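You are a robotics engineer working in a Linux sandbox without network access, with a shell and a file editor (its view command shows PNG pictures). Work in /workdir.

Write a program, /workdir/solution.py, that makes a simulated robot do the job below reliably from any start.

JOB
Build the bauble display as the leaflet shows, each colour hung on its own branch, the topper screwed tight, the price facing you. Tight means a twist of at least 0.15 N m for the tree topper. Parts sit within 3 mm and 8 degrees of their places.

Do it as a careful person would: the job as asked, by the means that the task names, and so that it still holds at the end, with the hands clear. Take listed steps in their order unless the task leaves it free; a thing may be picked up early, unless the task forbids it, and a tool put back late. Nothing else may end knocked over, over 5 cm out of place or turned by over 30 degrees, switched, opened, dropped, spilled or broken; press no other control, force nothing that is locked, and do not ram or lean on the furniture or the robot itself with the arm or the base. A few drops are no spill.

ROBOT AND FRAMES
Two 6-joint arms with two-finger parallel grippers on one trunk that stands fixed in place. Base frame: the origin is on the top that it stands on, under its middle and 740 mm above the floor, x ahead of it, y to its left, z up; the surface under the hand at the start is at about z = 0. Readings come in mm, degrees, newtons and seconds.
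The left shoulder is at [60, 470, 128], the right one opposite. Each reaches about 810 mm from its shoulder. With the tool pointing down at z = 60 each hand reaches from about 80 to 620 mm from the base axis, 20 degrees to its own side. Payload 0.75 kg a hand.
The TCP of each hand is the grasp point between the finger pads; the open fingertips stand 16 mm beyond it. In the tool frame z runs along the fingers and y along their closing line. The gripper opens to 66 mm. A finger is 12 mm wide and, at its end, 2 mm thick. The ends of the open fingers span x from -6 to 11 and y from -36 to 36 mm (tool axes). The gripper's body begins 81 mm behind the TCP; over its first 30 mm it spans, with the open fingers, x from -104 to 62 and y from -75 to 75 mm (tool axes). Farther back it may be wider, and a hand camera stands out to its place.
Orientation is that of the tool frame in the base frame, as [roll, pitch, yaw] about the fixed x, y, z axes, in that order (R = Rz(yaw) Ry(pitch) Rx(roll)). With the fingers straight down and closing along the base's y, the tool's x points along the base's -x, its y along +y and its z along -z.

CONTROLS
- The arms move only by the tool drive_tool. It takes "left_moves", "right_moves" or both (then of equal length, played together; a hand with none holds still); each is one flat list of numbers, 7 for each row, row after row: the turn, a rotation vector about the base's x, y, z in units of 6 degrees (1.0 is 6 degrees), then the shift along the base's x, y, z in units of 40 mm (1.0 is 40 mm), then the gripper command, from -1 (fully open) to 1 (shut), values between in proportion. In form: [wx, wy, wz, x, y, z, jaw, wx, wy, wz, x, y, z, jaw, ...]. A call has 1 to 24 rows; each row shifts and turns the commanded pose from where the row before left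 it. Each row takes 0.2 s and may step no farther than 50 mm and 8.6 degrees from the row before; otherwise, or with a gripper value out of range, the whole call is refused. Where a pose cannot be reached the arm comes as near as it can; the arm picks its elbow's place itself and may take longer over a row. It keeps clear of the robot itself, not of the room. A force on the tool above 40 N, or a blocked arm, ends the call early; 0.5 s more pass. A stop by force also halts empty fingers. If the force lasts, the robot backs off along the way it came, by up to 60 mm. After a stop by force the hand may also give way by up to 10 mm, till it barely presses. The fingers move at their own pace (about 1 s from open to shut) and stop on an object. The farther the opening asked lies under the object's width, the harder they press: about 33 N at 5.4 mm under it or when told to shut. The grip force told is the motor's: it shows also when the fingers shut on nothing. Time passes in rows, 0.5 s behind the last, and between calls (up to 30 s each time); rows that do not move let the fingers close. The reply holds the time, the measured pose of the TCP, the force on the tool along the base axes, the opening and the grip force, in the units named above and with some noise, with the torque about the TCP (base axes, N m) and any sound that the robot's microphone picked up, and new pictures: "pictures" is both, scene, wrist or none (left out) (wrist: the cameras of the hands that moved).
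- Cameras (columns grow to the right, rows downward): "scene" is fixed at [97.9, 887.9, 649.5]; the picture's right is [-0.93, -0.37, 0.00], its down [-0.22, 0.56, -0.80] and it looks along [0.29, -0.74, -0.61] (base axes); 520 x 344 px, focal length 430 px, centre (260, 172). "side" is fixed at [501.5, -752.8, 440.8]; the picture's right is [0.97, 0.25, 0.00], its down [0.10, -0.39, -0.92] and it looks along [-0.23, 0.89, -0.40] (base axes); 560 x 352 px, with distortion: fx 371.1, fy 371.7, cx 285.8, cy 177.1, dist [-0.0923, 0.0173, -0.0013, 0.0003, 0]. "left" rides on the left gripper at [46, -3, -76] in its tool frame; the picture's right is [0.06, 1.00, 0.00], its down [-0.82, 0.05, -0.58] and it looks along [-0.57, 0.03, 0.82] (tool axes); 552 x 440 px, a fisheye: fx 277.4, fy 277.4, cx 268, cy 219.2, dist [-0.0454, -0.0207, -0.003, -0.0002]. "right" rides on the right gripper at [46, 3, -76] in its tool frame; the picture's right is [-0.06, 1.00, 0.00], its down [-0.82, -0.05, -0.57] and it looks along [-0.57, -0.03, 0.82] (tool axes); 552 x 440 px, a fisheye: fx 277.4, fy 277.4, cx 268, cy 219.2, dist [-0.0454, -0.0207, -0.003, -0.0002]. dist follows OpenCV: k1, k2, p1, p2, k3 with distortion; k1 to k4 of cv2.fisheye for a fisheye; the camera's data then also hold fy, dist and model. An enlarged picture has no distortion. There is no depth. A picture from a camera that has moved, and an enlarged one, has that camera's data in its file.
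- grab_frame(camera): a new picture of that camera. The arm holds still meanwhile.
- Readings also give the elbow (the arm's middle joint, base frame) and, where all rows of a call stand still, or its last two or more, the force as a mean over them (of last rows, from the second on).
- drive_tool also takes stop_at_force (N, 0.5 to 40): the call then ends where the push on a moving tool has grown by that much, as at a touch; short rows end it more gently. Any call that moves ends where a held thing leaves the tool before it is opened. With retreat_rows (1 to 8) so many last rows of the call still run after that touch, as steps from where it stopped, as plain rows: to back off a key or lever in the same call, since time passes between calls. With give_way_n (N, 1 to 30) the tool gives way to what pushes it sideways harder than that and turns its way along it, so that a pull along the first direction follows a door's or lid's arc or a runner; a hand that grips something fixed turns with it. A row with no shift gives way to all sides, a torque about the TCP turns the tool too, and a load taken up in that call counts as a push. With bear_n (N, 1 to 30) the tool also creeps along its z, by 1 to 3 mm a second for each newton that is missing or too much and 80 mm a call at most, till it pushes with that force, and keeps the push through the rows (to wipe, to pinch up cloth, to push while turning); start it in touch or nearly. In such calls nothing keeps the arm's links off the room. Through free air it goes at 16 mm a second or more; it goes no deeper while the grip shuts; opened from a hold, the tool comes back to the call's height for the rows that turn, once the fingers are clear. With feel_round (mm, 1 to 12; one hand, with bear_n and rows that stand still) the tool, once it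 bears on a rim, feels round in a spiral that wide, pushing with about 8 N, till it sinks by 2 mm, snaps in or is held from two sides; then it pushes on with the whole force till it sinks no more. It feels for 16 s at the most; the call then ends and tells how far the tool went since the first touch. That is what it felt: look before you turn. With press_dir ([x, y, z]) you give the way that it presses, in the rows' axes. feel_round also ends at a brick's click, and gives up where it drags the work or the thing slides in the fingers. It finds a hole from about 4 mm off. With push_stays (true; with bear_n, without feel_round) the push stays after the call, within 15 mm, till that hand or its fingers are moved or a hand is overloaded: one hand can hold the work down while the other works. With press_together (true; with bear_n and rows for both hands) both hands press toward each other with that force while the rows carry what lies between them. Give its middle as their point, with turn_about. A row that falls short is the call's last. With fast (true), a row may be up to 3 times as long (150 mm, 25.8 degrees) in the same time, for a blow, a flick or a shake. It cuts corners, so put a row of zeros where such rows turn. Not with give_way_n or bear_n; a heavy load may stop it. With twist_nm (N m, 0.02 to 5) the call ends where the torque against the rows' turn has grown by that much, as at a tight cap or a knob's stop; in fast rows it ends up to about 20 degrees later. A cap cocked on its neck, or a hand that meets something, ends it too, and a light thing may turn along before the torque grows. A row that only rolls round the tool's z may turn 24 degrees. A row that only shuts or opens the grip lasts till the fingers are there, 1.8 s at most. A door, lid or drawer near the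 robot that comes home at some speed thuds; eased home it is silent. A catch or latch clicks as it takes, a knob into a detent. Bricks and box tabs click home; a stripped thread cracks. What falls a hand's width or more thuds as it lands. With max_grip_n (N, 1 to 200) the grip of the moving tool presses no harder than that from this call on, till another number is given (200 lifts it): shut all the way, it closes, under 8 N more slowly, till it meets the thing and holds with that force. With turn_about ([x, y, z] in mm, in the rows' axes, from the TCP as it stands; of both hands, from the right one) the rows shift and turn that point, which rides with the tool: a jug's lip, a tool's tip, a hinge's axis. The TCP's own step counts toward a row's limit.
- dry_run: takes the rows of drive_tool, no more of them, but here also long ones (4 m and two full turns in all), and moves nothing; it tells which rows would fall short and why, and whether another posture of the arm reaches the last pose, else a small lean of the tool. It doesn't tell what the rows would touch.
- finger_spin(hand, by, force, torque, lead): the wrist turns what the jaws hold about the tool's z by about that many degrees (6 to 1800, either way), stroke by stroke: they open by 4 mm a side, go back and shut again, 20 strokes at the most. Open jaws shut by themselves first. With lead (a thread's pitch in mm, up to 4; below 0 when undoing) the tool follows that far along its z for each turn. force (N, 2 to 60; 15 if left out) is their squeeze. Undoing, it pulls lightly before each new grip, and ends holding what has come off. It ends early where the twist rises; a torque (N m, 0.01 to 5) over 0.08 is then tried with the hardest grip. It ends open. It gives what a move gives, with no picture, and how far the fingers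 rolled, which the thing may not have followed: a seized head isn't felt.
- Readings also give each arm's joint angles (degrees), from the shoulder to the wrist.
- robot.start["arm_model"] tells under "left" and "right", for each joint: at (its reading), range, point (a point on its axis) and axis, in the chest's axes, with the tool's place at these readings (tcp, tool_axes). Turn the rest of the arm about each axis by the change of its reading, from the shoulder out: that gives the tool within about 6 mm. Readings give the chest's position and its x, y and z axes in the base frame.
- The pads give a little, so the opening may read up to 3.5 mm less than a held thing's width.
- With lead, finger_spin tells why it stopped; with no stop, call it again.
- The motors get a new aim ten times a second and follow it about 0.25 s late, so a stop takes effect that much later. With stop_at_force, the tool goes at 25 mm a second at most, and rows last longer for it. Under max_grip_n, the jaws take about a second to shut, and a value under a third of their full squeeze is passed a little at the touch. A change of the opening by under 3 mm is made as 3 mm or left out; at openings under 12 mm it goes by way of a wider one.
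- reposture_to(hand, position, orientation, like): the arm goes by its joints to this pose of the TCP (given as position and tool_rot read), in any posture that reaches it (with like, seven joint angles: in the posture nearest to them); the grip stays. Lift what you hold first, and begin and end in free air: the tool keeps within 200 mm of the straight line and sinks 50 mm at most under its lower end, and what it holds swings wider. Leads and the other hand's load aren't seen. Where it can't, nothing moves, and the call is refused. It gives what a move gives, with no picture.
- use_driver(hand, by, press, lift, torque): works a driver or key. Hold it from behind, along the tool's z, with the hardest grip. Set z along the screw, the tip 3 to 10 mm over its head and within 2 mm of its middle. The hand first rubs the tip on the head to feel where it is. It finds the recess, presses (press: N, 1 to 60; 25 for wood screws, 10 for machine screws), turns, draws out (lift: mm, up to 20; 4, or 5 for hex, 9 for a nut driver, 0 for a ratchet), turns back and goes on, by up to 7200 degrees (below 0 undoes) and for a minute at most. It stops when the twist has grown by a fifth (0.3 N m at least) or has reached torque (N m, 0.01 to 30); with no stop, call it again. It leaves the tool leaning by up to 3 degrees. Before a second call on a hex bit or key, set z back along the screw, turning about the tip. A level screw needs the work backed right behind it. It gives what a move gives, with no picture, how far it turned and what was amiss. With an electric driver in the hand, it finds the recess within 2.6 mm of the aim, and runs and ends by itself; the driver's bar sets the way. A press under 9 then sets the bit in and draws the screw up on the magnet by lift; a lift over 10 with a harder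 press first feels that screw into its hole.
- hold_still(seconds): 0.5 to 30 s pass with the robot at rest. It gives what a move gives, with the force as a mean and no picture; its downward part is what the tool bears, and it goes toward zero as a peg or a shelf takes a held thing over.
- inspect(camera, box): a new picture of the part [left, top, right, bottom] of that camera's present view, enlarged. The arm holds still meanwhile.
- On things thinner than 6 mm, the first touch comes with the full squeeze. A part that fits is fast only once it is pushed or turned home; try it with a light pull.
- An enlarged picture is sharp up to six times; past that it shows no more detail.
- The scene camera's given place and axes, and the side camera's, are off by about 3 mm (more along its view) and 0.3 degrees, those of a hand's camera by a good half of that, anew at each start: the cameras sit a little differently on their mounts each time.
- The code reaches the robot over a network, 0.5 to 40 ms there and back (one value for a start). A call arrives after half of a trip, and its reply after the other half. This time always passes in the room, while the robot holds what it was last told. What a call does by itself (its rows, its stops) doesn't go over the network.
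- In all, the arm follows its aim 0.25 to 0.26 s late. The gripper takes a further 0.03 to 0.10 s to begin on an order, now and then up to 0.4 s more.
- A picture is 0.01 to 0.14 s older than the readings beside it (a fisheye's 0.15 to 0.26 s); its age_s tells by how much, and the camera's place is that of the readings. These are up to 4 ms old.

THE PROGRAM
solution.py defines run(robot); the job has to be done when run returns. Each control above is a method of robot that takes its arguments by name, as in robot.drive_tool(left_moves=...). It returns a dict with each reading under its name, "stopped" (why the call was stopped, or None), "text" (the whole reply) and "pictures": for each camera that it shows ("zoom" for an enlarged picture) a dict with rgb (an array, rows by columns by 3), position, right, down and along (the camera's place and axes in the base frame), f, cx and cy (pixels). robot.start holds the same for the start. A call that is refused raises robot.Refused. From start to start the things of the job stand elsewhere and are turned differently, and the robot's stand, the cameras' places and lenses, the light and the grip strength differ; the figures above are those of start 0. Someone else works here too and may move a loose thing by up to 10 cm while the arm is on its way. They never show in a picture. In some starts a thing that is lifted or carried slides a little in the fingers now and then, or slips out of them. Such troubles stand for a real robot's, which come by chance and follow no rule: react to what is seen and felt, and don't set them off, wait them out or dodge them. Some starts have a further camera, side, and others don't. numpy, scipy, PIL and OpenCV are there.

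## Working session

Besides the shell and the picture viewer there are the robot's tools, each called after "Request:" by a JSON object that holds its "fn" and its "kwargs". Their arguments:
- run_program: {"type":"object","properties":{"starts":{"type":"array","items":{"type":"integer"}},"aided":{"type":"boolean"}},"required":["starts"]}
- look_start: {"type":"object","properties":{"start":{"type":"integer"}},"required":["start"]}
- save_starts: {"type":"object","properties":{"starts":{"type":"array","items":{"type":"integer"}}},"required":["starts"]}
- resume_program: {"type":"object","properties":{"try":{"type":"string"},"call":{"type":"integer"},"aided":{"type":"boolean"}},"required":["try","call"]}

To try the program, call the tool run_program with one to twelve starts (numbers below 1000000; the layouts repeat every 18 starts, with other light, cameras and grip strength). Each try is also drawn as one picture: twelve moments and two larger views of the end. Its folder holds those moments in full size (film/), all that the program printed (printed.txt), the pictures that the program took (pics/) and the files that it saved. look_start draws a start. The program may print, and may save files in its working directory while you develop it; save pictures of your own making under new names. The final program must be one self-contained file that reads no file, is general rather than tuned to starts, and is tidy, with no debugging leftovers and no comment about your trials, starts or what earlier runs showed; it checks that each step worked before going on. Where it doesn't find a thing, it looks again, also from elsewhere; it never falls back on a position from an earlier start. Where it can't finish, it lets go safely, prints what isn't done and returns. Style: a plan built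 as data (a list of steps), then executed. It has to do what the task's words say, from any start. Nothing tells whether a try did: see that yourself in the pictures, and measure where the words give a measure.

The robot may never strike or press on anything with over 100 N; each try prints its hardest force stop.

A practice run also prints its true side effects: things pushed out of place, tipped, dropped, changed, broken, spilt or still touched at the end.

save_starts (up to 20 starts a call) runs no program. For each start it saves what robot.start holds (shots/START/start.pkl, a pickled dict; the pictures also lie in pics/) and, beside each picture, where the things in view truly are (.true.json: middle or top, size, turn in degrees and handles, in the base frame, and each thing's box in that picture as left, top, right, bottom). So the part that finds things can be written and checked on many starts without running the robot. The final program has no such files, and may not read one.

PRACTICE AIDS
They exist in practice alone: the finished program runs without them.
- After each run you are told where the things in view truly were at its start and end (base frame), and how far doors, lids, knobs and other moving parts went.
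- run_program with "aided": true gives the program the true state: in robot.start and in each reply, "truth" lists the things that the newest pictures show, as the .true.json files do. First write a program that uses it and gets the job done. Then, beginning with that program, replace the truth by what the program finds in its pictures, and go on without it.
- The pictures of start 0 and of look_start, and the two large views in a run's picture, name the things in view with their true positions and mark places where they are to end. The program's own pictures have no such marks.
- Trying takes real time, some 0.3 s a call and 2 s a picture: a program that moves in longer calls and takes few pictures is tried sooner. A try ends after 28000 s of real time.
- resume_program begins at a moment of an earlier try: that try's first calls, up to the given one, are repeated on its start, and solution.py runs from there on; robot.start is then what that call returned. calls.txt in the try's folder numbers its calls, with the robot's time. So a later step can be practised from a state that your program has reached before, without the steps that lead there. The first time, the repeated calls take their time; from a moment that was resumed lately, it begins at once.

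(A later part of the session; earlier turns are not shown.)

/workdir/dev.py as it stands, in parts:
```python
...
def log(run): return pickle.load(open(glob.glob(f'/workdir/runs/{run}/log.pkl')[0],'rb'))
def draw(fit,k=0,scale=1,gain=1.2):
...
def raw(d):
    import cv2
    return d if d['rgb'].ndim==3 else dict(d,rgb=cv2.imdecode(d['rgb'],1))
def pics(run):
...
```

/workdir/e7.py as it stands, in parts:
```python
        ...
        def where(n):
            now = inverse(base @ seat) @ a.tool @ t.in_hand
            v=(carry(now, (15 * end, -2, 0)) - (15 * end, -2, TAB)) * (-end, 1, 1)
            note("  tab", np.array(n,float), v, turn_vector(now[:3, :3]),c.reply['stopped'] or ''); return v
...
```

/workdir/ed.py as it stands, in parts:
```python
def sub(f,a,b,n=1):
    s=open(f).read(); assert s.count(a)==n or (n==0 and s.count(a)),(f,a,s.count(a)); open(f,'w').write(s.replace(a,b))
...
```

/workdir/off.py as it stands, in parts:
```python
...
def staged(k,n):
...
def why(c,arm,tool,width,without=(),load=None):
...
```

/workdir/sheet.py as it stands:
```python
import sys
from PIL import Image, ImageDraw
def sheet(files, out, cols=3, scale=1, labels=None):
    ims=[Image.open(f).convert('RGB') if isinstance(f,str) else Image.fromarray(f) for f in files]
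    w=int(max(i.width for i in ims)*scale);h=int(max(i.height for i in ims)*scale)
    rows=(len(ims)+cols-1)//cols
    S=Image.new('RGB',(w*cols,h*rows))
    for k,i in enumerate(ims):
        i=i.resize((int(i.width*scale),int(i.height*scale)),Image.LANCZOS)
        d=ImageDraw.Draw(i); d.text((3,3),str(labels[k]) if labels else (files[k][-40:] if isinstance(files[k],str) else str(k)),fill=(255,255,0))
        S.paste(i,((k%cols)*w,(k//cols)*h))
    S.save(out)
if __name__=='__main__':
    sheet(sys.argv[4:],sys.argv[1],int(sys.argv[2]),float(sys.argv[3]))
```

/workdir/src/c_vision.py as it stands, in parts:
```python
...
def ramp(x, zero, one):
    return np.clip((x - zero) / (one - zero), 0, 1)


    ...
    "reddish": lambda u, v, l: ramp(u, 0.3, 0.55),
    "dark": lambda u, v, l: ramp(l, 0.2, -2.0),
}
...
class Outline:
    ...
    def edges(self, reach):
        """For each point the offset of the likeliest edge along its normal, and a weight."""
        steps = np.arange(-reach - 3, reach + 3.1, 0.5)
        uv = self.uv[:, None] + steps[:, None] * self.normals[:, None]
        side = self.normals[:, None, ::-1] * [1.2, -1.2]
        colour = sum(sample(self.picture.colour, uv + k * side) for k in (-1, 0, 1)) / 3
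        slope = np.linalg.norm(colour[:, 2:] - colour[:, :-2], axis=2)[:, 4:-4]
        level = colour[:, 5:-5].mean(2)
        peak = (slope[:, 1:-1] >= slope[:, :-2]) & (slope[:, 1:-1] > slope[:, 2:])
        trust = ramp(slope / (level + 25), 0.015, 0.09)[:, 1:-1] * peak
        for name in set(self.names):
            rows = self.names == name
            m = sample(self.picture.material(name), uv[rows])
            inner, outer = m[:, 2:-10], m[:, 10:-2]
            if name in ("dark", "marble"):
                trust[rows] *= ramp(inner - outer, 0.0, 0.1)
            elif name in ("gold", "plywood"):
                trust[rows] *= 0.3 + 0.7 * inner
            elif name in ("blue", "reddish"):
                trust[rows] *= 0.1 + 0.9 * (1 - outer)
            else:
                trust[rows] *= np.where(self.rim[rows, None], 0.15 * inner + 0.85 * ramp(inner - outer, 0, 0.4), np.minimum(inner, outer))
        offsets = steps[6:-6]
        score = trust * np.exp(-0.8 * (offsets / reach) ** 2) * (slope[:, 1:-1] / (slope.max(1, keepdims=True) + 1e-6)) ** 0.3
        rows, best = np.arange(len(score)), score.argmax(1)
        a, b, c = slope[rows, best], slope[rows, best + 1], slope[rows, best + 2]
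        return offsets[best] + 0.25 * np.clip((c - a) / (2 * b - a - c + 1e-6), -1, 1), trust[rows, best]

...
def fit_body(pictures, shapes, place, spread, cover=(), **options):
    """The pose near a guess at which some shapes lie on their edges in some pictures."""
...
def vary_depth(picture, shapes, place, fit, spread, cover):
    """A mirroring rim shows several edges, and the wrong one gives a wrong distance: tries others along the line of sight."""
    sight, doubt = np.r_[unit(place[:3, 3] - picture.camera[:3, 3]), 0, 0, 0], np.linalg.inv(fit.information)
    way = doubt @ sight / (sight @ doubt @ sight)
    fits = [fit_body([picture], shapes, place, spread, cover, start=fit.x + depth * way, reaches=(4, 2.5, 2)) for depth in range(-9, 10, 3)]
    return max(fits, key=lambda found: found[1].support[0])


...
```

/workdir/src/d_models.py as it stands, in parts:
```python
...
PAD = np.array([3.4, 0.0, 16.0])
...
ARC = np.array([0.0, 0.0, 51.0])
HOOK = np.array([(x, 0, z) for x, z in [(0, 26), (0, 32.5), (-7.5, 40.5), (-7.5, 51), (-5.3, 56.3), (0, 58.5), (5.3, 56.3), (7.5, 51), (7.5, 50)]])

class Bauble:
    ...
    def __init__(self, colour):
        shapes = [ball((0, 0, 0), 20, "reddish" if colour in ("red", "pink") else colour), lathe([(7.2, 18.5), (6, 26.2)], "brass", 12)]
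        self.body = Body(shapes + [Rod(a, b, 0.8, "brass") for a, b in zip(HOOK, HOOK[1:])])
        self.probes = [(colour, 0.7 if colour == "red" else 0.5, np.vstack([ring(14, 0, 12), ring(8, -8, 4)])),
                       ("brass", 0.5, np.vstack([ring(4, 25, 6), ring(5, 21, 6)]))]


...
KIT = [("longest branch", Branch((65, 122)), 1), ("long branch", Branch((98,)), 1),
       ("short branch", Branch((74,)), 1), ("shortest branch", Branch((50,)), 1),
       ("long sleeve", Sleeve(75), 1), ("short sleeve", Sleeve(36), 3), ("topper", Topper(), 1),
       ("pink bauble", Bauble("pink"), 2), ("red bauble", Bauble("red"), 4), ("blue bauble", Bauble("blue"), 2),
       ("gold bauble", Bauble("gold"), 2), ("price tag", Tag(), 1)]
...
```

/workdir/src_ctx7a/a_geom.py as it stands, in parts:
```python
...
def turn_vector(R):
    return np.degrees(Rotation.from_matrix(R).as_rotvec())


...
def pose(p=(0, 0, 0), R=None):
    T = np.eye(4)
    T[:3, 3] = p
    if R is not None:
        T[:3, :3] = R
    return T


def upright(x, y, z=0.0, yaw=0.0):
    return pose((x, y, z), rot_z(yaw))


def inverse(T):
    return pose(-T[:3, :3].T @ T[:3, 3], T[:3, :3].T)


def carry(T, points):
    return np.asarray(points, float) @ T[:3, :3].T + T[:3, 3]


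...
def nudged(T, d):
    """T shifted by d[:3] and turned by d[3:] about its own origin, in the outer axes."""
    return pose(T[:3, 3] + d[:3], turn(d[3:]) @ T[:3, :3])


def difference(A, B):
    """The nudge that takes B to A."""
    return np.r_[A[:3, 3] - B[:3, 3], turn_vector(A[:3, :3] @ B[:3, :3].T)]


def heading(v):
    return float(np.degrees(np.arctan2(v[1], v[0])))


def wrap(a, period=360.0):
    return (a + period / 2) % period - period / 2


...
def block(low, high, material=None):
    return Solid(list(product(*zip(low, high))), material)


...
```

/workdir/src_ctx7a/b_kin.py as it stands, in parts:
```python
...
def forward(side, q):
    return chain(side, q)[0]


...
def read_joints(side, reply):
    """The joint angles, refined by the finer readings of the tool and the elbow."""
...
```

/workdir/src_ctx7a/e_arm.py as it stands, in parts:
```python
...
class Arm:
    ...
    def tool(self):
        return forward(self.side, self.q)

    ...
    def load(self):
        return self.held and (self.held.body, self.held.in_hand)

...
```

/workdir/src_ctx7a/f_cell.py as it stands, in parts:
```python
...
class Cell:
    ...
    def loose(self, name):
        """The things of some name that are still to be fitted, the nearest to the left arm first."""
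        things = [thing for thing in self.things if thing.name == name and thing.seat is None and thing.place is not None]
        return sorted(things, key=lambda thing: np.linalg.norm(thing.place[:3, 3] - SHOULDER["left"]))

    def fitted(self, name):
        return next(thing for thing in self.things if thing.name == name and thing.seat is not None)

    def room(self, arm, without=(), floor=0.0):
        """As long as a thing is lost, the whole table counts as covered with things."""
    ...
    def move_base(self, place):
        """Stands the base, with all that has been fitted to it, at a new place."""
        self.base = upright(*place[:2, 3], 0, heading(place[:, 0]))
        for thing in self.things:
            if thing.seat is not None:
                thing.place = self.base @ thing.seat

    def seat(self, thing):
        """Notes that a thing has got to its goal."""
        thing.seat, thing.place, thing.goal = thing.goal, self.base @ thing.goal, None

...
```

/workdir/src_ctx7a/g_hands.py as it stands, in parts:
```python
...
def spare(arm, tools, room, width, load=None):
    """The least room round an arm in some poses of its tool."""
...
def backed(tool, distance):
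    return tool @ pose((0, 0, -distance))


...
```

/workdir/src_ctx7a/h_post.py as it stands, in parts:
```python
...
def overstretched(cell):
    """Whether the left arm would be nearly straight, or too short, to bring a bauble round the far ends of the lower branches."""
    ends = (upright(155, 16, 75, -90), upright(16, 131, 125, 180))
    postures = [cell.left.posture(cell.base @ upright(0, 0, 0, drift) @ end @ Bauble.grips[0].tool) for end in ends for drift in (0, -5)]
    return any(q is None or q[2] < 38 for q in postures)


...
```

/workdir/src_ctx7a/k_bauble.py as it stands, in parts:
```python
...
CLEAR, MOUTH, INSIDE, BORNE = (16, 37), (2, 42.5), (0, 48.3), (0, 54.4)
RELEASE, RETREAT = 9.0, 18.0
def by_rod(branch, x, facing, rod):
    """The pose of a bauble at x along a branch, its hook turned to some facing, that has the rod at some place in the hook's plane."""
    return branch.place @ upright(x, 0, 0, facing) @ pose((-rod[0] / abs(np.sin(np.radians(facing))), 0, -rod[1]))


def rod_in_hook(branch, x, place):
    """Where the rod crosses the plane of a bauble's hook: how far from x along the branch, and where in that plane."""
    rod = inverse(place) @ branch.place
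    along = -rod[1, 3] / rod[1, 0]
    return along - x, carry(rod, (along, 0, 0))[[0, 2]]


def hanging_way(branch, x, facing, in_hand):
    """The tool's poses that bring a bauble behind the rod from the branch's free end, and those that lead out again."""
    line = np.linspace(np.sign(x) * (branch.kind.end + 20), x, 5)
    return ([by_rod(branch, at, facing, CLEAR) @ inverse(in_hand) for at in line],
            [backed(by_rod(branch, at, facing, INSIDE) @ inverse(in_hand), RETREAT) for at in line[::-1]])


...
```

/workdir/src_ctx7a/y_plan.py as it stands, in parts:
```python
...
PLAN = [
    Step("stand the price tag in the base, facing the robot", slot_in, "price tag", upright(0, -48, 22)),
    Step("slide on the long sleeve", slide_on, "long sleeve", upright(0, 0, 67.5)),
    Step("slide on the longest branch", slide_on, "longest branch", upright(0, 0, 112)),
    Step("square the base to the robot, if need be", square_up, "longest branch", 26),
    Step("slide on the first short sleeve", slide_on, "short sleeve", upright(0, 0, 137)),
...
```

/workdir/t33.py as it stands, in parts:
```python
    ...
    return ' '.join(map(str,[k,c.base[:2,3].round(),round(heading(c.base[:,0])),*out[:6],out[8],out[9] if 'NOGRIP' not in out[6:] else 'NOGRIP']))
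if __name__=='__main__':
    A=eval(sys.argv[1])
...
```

View /workdir/v/a.png

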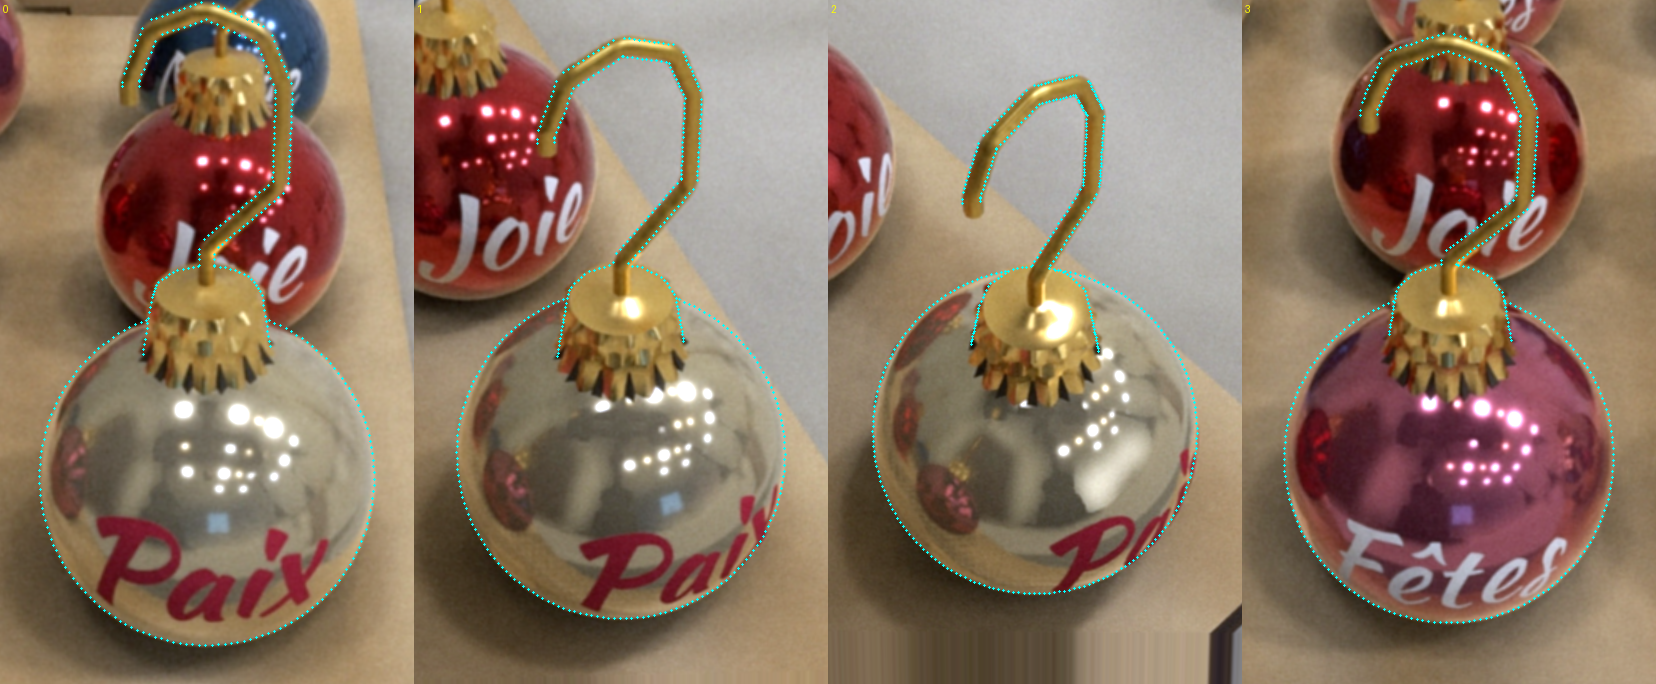

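```bash
cd /workdir && export OMP_NUM_THREADS=1 OPENBLAS_NUM_THREADS=1 && python - <<'E'
from ed import *
f='src/c_vision.py'
sub(f,'''        slope = np.linalg.norm(colour[:, 2:] - colour[:, :-2], axis=2)[:, 4:-4]
        level = colour[:, 5:-5].mean(2)
        peak = (slope[:, 1:-1] >= slope[:, :-2]) & (slope[:, 1:-1] > slope[:, 2:])
        trust = ramp(slope / (level + 25), 0.015, 0.09)[:, 1:-1] * peak
''','''        change = np.linalg.norm(colour[:, 2:] - colour[:, :-2], axis=2)
        slope, level = change[:, 4:-4], colour[:, 6:-6].mean(2) + 25
        peak = (slope[:, 1:-1] >= slope[:, :-2]) & (slope[:, 1:-1] > slope[:, 2:])
        trust = ramp(slope[:, 1:-1] / level, 0.015, 0.09) * peak
''')
sub(f,'''            elif name in ("gold", "plywood"):
                trust[rows] *= 0.3 + 0.7 * inner
            elif name in ("blue", "reddish"):
                trust[rows] *= 0.1 + 0.9 * (1 - outer)
''','''            elif name == "plywood":
                trust[rows] *= 0.3 + 0.7 * inner
            elif name == "mirror":
                trust[rows] = (ramp((slope[:, 1:-1] - change[:, 10:]) / level, 0.01, 0.06) * peak)[rows] * (1 - 0.9 * outer)
''')
sub(f,'''    "dark": lambda''','''    "mirror": lambda u, v, l: np.maximum(ramp(u, 0.5, 0.7), ramp(u, -0.1, -0.3) * ramp(v, 0.05, 0.2)),
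    "dark": lambda''')
sub('src/d_models.py','''"reddish" if colour in ("red", "pink") else colour)''','''"mirror")''')
sub('src/d_models.py',"(7.5, 50)]","(7.5, 49.3)]")
E
./mk.sh full.py; cat > t45.py <<'E'
from off import *
from sheet import sheet
ims=[]; names=[]
for run in sys.argv[1:]:
  P,X=pics(run); M=X['matches']; first=None; out=[]; hs=[]
  for k,m in enumerate(M):
    if 'bauble' not in m[1] or np.ndim(m[4])!=1: continue
    hung=list(m[4])==[3,3,2,4,4,6]
    if len(out)>=10 and not hung: continue
    pic=P[m[0]]; kind=[x for n,x,_ in KIT if n==m[1]][0]
    br=[b for b in M if b[0]==m[0] and 'branch' in b[1]]
    cover=[([x for n,x,_ in KIT if n==b[1]][0].body.shapes,b[2]) for b in br]
    guess=first if m[5]==4 else m[3]
    scale = pic.f / np.linalg.norm(guess[:3, 3] - pic.camera[:3, 3])
    f0,fit=fit_body([pic],kind.body.shapes,guess,m[4],cover,slide=m[5]*scale*(m[5]>2),reaches=(14,10,6,4,2.5,2))
    f1,fit1=vary_depth(pic,kind.body.shapes,guess,fit,m[4],cover)
    if hung: hs.append('%.2f %s'%(fit1.support[0],rod_in_hook(type('B',(),dict(place=br[0][2])),0,f1)[1]))
    elif m[5]==10: first=f1; s0=(fit.support[0],fit1.support[0]); g=m[3]
    else: out.append('%d %s %.2f %.2f | %.2f %.2f %s %s z%.1f'%(m[0],m[1][:2],*s0,fit.support[0],fit1.support[0],carry(inverse(g),first[:3,3]),carry(inverse(first),f1[:3,3]),f1[2,3]))
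    if fit1.support[0]<0.62: ims.append(draw(fit1)); names.append(m[0])
  print(run,*out,sep='\n'); print(*hs)
if ims: sheet(ims[:8],'v/a.png',4,0.6,names[:8])
E
python t45.py 034_start439 034_start218 033_start16
```

```text
034_start439
123 re 0.70 0.72 | 0.69 0.73 [ 0.6  1.3 -0.3] [ 0.6 -0.1  1.2] z27.8
130 re 0.72 0.75 | 0.69 0.70 [-0.1  0.4  0.7] [-0.2 -0.2 -0.1] z27.7
137 re 0.82 0.83 | 0.77 0.77 [-1.5  0.7 -1.1] [-0.2  0.1  0.1] z26.2
145 re 0.75 0.77 | 0.75 0.76 [-0.6  0.7 -0.1] [-0.2 -0.  -0.2] z26.7
152 go 0.82 0.83 | 0.80 0.80 [2.1 1.1 1.2] [-0.2 -0.2  0. ] z28.3
160 go 0.42 0.44 | 0.72 0.73 [ 1.3 -0.2 -2.1] [-0.9  0.5  3. ] z28.0
173 bl 0.70 0.72 | 0.72 0.71 [-0.8  1.5 -1.2] [-0.3  0.   0.1] z25.8
221 bl 0.68 0.71 | 0.67 0.69 [-0.9  1.  -0.6] [-0.1  0.2 -0.5] z25.8
228 pi 0.71 0.73 | 0.81 0.81 [-1.4  1.1 -0.8] [ 0.2 -0.1  0.7] z26.9
236 pi 0.79 0.80 | 0.74 0.75 [-0.9 -0.1 -0.2] [-0.1 -0.1  0.1] z26.9
0.80 [ 2.2 54.6] 0.79 [ 2.6 54.6] 0.84 [ 3.6 55.3] 0.81 [ 3.8 54.7] 0.73 [ 4.7 55.1] 0.77 [-0.9 53.1] 0.79 [ 2.5 54.9] 0.80 [-0.3 53.5] 0.78 [ 1.5 54. ] 0.73 [ 3.  54.6] 0.72 [ 3.7 55.2]
034_start218
127 re 0.62 0.68 | 0.71 0.73 [ 1.  -0.1  0.6] [-0.1  0.   0. ] z27.4
136 re 0.76 0.78 | 0.79 0.80 [-0.8 -0.4  0.5] [-0.1  0.1 -0.1] z27.4
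146 re 0.84 0.85 | 0.85 0.86 [-1.3 -0.2 -0.8] [0.2 0.1 0.8] z27.0
159 re 0.78 0.81 | 0.73 0.74 [-0.2 -0.8  0.6] [0.2 0.1 0.2] z27.7
169 go 0.81 0.83 | 0.82 0.82 [1.  0.2 0.8] [ 0.3 -0.3  0.6] z28.3
178 go 0.74 0.77 | 0.71 0.76 [0.1 0.1 0.2] [ 0.  -0.   0.2] z27.3
192 bl 0.56 0.59 | 0.72 0.73 [-1.3  0.2 -2.2] [0.9 0.1 1.3] z26.0
199 bl 0.81 0.82 | 0.81 0.83 [-0.2 -0.2  0.7] [-0.2  0.1 -0.2] z27.3
203 bl 0.72 0.71 | 0.74 0.78 [-5.9 -0.5 -2.8] [-0.2 -0.3  0. ] z27.0
207 bl 0.78 0.77 | 0.75 0.77 [-2.4 -0.2 -4.4] [-0.2 -0.1  0.1] z27.2
0.78 [ 3.1 54.8] 0.82 [ 2.  54.5] 0.85 [-2.4 52.2] 0.78 [ 3.6 55.4] 0.76 [ 2.3 54.8] 0.77 [ 2.5 54.8] 0.77 [-0.1 53.2]
033_start16
91 re 0.76 0.81 | 0.78 0.80 [1.2 1.8 2. ] [-0.1  0.  -0.3] z28.1
98 re 0.76 0.77 | 0.78 0.81 [0.5 1.5 1.1] [-0.   0.1 -0.2] z27.7
105 re 0.80 0.80 | 0.84 0.84 [-0.3  1.7  0.2] [-0.1 -0.  -0.1] z27.3
113 re 0.78 0.82 | 0.80 0.82 [0.9 1.4 1.1] [0.  0.1 0.5] z28.7
122 go 0.73 0.79 | 0.70 0.71 [4.1 0.9 1.8] [-1.9 -0.1 -1.8] z26.9
129 go 0.36 0.40 | 0.80 0.80 [5.4 0.9 1.5] [-4.8  0.5 -0.6] z28.1
136 bl 0.75 0.75 | 0.76 0.77 [-0.1  2.3 -0.7] [ 0.3 -0.1  0.6] z26.8
143 bl 0.77 0.77 | 0.72 0.80 [-0.5  2.1 -0.3] [-0.1  0.1  0.1] z26.8
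152 pi 0.82 0.82 | 0.83 0.81 [0.1 2.3 0.4] [0.4 0.1 0.4] z27.7
159 pi 0.78 0.77 | 0.74 0.78 [-0.4  1.4 -0.7] [1.8 0.1 2.4] z28.8
0.90 [ 2.5 54.6] 0.81 [ 3.8 55.6] 0.84 [ 2.8 54.8] 0.74 [ 3.3 55.1] 0.74 [-1.3 53.1] 0.76 [ 3.5 56. ] 0.81 [ 2.7 54.9] 0.83 [ 1.3 53.8] 0.85 [-0.5 54.5] 0.76 [ 0.4 54.2]
```

```bash
cd /workdir && export OMP_NUM_THREADS=1 OPENBLAS_NUM_THREADS=1 && cat > t46.py <<'E'
from off import *
for run in sys.argv[1:]:
  P,X=pics(run); M=X['matches']; L=log(run); S=pickle.load(open(f'runs/{run}/states.pkl','rb'))[0]['s12']['arms']['left']; n=0
  for k,m in enumerate(M[:-1]):
    if 'bauble' not in m[1] or np.ndim(m[4])!=1 or m[5]!=4 or np.ndim(M[k+1][4])!=2: continue
    n+=1
    if n>(7 if '218' in run else 10): break
    pic=P[m[0]]; kind=[x for nm,x,_ in KIT if nm==m[1]][0]
    f0,fit=fit_body([pic],kind.body.shapes,m[3],[4,4,2,.8,.8,4],[],slide=20,reaches=(14,10,6,4,2.5,2)); place,fit=vary_depth(pic,kind.body.shapes,m[3],fit,[4,4,2,.8,.8,4],[])
    h=M[k+1]; call=P.raw[h[0]][4][4]
    tool0=forward('left',read_joints('left',L[call-3][2])+S['offsets']); pic=P[h[0]]; tool=pic.camera@inverse(S['mount'])
    grip=min(kind.grips,key=lambda g:np.linalg.norm(difference(place@g.tool,tool0)[3:])); pad=pose(PAD); ih=inverse(tool0)@place
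    slip = difference(inverse(pad) @ ih @ grip.tool @ pad, pose()) * [1, 0, 1, 0, 1, 0]
    g = tool @ nudged(pad, slip) @ inverse(grip.tool @ pad)
    lever = np.cross(tool[:3, :3].T, g[:3, 3] - carry(tool, PAD)).T; s='%d %s'%(h[0],m[1][:2])
    for sp in ([3,.4,3,.7,4,.7],[.4,.4,.4,1,4,1]):
        B = np.block([[tool[:3, :3], np.radians(lever)], [np.zeros((3, 3)), tool[:3, :3]]]) * sp
        f0,fit=fit_body([pic],kind.body.shapes,g,B@B.T,[],reaches=(14,10,6,4,2.5,2)); f1,fit1=vary_depth(pic,kind.body.shapes,g,fit,B@B.T,[])
        D=inverse(g)@f1; s+=' | %.2f %.2f ball %s hook %s turn %s'%(fit.support[0],fit1.support[0],D[:3,3],carry(D,ARC)-ARC,turn_vector(D[:3,:3]))
    print(s)
E
python t46.py 034_start439 034_start218 033_start16
```

```text
124 re | 0.63 0.65 ball [-0.4  1.1 -0.1] hook [-0.  -0.  -0.1] turn [1.3 0.4 0.1] | 0.65 0.68 ball [-0.7  1.1 -0.2] hook [ 0.  -0.1 -0.2] turn [1.3 0.8 0.1]
131 re | 0.70 0.70 ball [-2.4 -1.3 -1.9] hook [-4.1 -0.4 -2. ] turn [-1.  -1.9  0.1] | 0.59 0.60 ball [-1.1 -1.  -0.3] hook [ 0.  -0.4 -0.3] turn [-0.7  1.3  0.1]
138 re | 0.82 0.82 ball [-0.5 -0.7  0.4] hook [-2.1 -0.3  0.4] turn [-0.4 -1.8 -0. ] | 0.74 0.74 ball [-0.6 -0.7  0.3] hook [-0.  -0.3  0.3] turn [-0.4  0.6 -0. ]
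146 re | 0.82 0.82 ball [-0.2 -0.9  0.2] hook [-1.7 -0.6  0.1] turn [-0.4 -1.7  0.3] | 0.80 0.80 ball [-0.5 -0.9 -0.1] hook [-0.  -0.5 -0.1] turn [-0.5  0.5  0.5]
153 go | 0.71 0.70 ball [-0.4 -0.3  0.2] hook [ 0.7 -0.3  0.2] turn [-0.1  1.3  0. ] | 0.71 0.73 ball [-0.5 -0.4  0. ] hook [ 0.  -0.3 -0. ] turn [-0.1  0.6  0. ]
161 go | 0.62 0.67 ball [ 0.1 -0.9  0.6] hook [ 1.5 -0.3  0.6] turn [-0.6  1.6  0. ] | 0.60 0.63 ball [-0.7 -1.1 -0.1] hook [-0.  -0.1 -0.1] turn [-1.2  0.7 -0.1]
174 bl | 0.35 0.39 ball [ 1.9 -0.5  2.9] hook [ 1.4 -0.3  2.9] turn [-0.2 -0.5  0.1] | 0.32 0.42 ball [-4.2 -0.9  0. ] hook [-0.  -0.3 -0.1] turn [-0.8  4.7  0.1]
222 bl | 0.71 0.73 ball [-0.3 -1.   1. ] hook [-1.7 -0.3  1. ] turn [-0.7 -1.6  0. ] | 0.62 0.63 ball [-1.  -1.1  0.2] hook [-0.1 -0.2  0.2] turn [-0.9  1.  -0. ]
229 pi | 0.79 0.80 ball [-0.5 -0.4 -0.1] hook [-2.  -0.4 -0.1] turn [-0.1 -1.7  0.1] | 0.77 0.79 ball [-0.1 -0.6  0.3] hook [-0.1 -0.3  0.3] turn [-0.3 -0.1  0.1]
237 pi | 0.78 0.79 ball [-0.8  0.1 -0.7] hook [-2.8 -0.3 -0.8] turn [ 0.4 -2.2  0. ] | 0.67 0.70 ball [-0.8 -0.2 -0.1] hook [-0.1 -0.1 -0.1] turn [-0.1  0.8 -0.2]
128 re | 0.73 0.75 ball [-0.4 -0.2  0.9] hook [ 0.5 -0.1  0.9] turn [-0.  1.  0.] | 0.73 0.75 ball [-1.1 -0.2 -0.1] hook [-0.  -0.2 -0.1] turn [0.  1.2 0.2]
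137 re | 0.76 0.78 ball [-2.  -0.8 -1.2] hook [-2.5 -0.4 -1.2] turn [-0.5 -0.6  0.1] | 0.73 0.74 ball [-1.2 -0.6 -0.2] hook [-0.  -0.3 -0.2] turn [-0.3  1.3  0.2]
147 re | 0.78 0.80 ball [-0.3 -0.8  0.3] hook [-0.1 -0.4  0.3] turn [-0.5  0.3  0.1] | 0.75 0.79 ball [-0.4 -0.7  0.2] hook [-0.1 -0.3  0.2] turn [-0.5  0.3  0.3]
160 re | 0.75 0.77 ball [-1.3 -0.9 -0.4] hook [-2.4 -0.4 -0.5] turn [-0.5 -1.2  0.1] | 0.74 0.74 ball [-0.9 -1.   0.1] hook [-0.1 -0.3  0.1] turn [-0.9  0.9  0.1]
170 go | 0.74 0.75 ball [-0.9 -0.9 -0.3] hook [-0.4 -0.4 -0.3] turn [-0.5  0.5  0.1] | 0.74 0.74 ball [-0.5 -1.2 -0.1] hook [-0.  -0.3 -0.1] turn [-0.9  0.5  0.3]
179 go | 0.68 0.68 ball [-0.7 -1.   0.4] hook [-0.7 -0.5  0.4] turn [-0.6  0.   0.2] | 0.63 0.68 ball [-1.1 -1.1  0.1] hook [-0.1 -0.4  0. ] turn [-0.8  1.2  0.5]
193 bl | 0.87 0.87 ball [-0.3 -1.   1. ] hook [-0.5 -0.5  1. ] turn [-0.6 -0.2  0.2] | 0.80 0.80 ball [-0.6 -1.   0.7] hook [-0.  -0.4  0.7] turn [-0.7  0.7  0.4]
92 re | 0.68 0.69 ball [-0.5 -0.1 -0.7] hook [-0.7 -0.  -0.7] turn [-0.1 -0.1  0. ] | 0.66 0.73 ball [-0.3  0.3 -0.1] hook [ 0.  -0.1 -0.1] turn [0.4 0.3 0.2]
99 re | 0.67 0.69 ball [-0.6 -0.2 -0.1] hook [-1.6 -0.2 -0.1] turn [-0.  -1.1  0.1] | 0.60 0.67 ball [-0.5 -0.2  0.2] hook [-0.1 -0.1  0.2] turn [-0.1  0.5  0.1]
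106 re | 0.77 0.77 ball [-0.3  0.1 -0.1] hook [-2.3  0.  -0.1] turn [ 0.1 -2.3  0. ] | 0.72 0.74 ball [ 0.1 -0.   0.2] hook [-0.   0.1  0.2] turn [-0.1 -0.1 -0. ]
114 re | 0.82 0.83 ball [-0.9  0.5 -1.2] hook [-2.5  0.1 -1.2] turn [ 0.4 -1.8 -0. ] | 0.78 0.77 ball [-0.3  0.5 -0.4] hook [ 0.   0.2 -0.4] turn [ 0.4  0.3 -0. ]
123 go | 0.72 0.73 ball [ 0.  -0.3  0.4] hook [ 0.3 -0.1  0.4] turn [-0.2  0.3  0. ] | 0.73 0.74 ball [-0.1 -0.3  0.3] hook [ 0.  -0.1  0.3] turn [-0.2  0.1  0.1]
130 go | 0.75 0.76 ball [0.1 0.5 0.2] hook [0.3 0.1 0.2] turn [0.4 0.2 0. ] | 0.74 0.77 ball [0.  0.5 0.1] hook [0.  0.1 0.1] turn [0.4 0.  0. ]
137 bl | 0.79 0.80 ball [0.6 0.7 1.1] hook [-0.2  0.1  1. ] turn [ 0.6 -0.8 -0. ] | 0.79 0.78 ball [0.3 0.7 0.8] hook [0.1 0.2 0.8] turn [ 0.5 -0.2 -0.1]
144 bl | 0.79 0.80 ball [-0.4 -0.3  0.1] hook [-2.3 -0.2  0.1] turn [-0.2 -2.1  0.1] | 0.72 0.73 ball [-0.4 -0.3  0. ] hook [-0.  -0.1  0. ] turn [-0.2  0.5  0.2]
153 pi | 0.76 0.76 ball [-0.4  0.   0.4] hook [-0.9 -0.   0.4] turn [ 0.1 -0.5  0. ] | 0.73 0.75 ball [-0.5  0.1  0.2] hook [0.  0.  0.2] turn [0.1 0.6 0. ]
160 pi | 0.75 0.76 ball [-1.9  0.3 -1.6] hook [-0.7  0.1 -1.6] turn [ 0.3  1.3 -0. ] | 0.70 0.71 ball [-0.3  0.4  0.1] hook [-0.   0.1  0.1] turn [ 0.3  0.4 -0.1]
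```

```bash
cd /workdir && export OMP_NUM_THREADS=1 OPENBLAS_NUM_THREADS=1 && cat t33.py; cat > t47.py <<'E'
from off import *
def job(k):
    c=staged(k,10); arm=c.left; out=[]
    if overstretched(c):
        y=heading(c.base[:,0]); c.move_base(c.base@upright(0,0,0,-np.clip(wrap(y+88),-20,20)))
    for st in PLAN[12:]:
        br=c.fitted(st.where[0]); x=st.where[1]; t=c.loose(st.part)[0]; room,bare=c.room(arm,[t]),c.room(arm,[t,br]); res=[]
        for g in t.kind.grips:
            ih=inverse(g.tool)
            for f in (90,-90):
                inward,outward=hanging_way(br,x,f,ih)
                L=[(spare(arm,[T],room,2,(t.body,ih)),'in%d'%i,T,2,[t],(t.body,ih)) for i,T in enumerate(inward)]+[(spare(arm,[T],bare,RELEASE),'out%d'%i,T,RELEASE,[t,br],None) for i,T in enumerate([backed(outward[0],-RETREAT)]+outward)]
                w=min(L,key=lambda e:e[0]); res.append((w[0],round(np.degrees(np.arccos(-g.tool[2,2]))),f,w))
        b=max(res,key=lambda e:e[0])
        if b[0]<3: out.append('%s%d: %.1f t%d f%d %s %s'%(st.part[:2],x,b[0],b[1],b[2],b[3][1],why(c,arm,*b[3][2:])[0]))
        t.goal=inverse(c.base)@by_rod(br,x,b[2],BORNE); c.seat(t)
    return '%d (%.0f) '%(k,heading(c.base[:,0]))+' | '.join(out).replace('np.float64','')
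if __name__=='__main__':
    from multiprocessing import Pool
    for r in Pool(2).imap(job,list(map(int,sys.argv[1:])) or range(18)): print(r,flush=True)
E
python t47.py
```

```text
from off import *
import time
from multiprocessing import Pool
def go(a):
    k,xy,yaw=a
    c=staged(k,10); out=[]; t0=time.time()
    if xy is not None: c.move_base(upright(*xy,0,yaw))
    else: c.move_base(c.base@upright(0,0,0,yaw))
    for s in PLAN[12:]:
        n,(b,x)=s.part,s.where; br=c.fitted(b)
        for t in c.loose(n):
            g=choose_grip(c,c.left,t,t.kind.grips,lambda th,grip: choose_facing(c,t,br,x,inverse(grip.tool))[0])
            if g: break
        if g is None: out.append('NOGRIP'); g=t.kind.grips[0]; f=90
        else:
            r,f=choose_facing(c,t,br,x,inverse(g.tool)); w=hanging_way(br,x,f,inverse(g.tool))[0][0]
            out.append('%d:%.0f/%d/%d'%(round(180-lean(g.tool)),r,abs(f)-90,c.left.posture(w)[2]))
        t.place=by_rod(br,x,f,BORNE); t.seat=inverse(c.base)@t.place
    return ' '.join(map(str,[k,c.base[:2,3].round(),round(heading(c.base[:,0])),*out[:6],out[8],out[9] if 'NOGRIP' not in out[6:] else 'NOGRIP']))
if __name__=='__main__':
    A=eval(sys.argv[1])
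    for r in Pool(2).imap(go,A): print(r,flush=True)
0 (-82) re65: 2.3 t41 f-90 in4 ('short sleeve7/p', (2.3)) | re-65: 2.3 t41 f90 in4 ('short sleeve7/p', (2.3))
1 (-95) re65: 2.3 t41 f-90 in4 ('short sleeve7/p', (2.3)) | re-65: 2.3 t41 f-90 in4 ('short sleeve7/p', (2.3))
2 (-88) re65: 2.3 t41 f-90 in4 ('short sleeve7/p', (2.3)) | re-65: 2.3 t41 f-90 in4 ('short sleeve7/p', (2.3))
3 (-88) re65: 2.3 t41 f-90 in4 ('short sleeve7/p', (2.3)) | re-65: 2.3 t41 f90 in4 ('short sleeve7/p', (2.3))
4 (-90) re65: 2.3 t41 f-90 in4 ('short sleeve7/p', (2.3)) | re-65: 2.3 t41 f-90 in4 ('short sleeve7/p', (2.3))
5 (-85) re65: 2.3 t41 f-90 in4 ('short sleeve7/p', (2.3)) | re-65: 2.3 t41 f90 in4 ('short sleeve7/p', (2.3))
6 (-81) re65: 2.3 t41 f-90 in4 ('short sleeve7/p', (2.3)) | re-65: 2.3 t41 f-90 in4 ('short sleeve7/p', (2.3))
7 (-88) re65: 2.3 t41 f-90 in4 ('short sleeve7/p', (2.3)) | re-65: 2.3 t41 f90 in4 ('short sleeve7/p', (2.3))
8 (-78) re65: 2.3 t41 f-90 in4 ('short sleeve7/p', (2.3)) | re-65: 2.3 t41 f-90 in4 ('short sleeve7/p', (2.3))
9 (-94) re65: 2.3 t41 f-90 in4 ('short sleeve7/p', (2.3)) | re-65: 2.3 t41 f-90 in4 ('short sleeve7/p', (2.3))
10 (-84) re65: 2.3 t41 f-90 in4 ('short sleeve7/p', (2.3)) | re-65: 2.3 t41 f-90 in4 ('short sleeve7/p', (2.3))
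11 (-104) re65: 2.3 t41 f-90 in4 ('short sleeve7/p', (2.3)) | re-65: 2.3 t41 f-90 in4 ('short sleeve7/p', (2.3))
12 (-90) re65: 2.3 t41 f-90 in4 ('short sleeve7/p', (2.3)) | re-65: 2.3 t41 f-90 in4 ('short sleeve7/p', (2.3))
13 (-88) re65: 2.3 t41 f-90 in4 ('short sleeve7/p', (2.3)) | re-65: 2.3 t41 f-90 in4 ('short sleeve7/p', (2.3))
14 (-90) re65: 2.3 t41 f-90 in4 ('short sleeve7/p', (2.3)) | re-65: 2.3 t41 f-90 in4 ('short sleeve7/p', (2.3))
15 (-90) re65: 2.3 t41 f-90 in4 ('short sleeve7/p', (2.3)) | re-65: 2.3 t41 f-90 in4 ('short sleeve7/p', (2.3))
16 (-108) re65: 2.3 t41 f-90 in4 ('short sleeve7/p', (2.3)) | re-65: 2.3 t41 f-90 in4 ('short sleeve7/p', (2.3))
17 (-93) re65: 2.3 t41 f-90 in4 ('short sleeve7/p', (2.3)) | re-65: 2.3 t41 f-90 in4 ('short sleeve7/p', (2.3))
```

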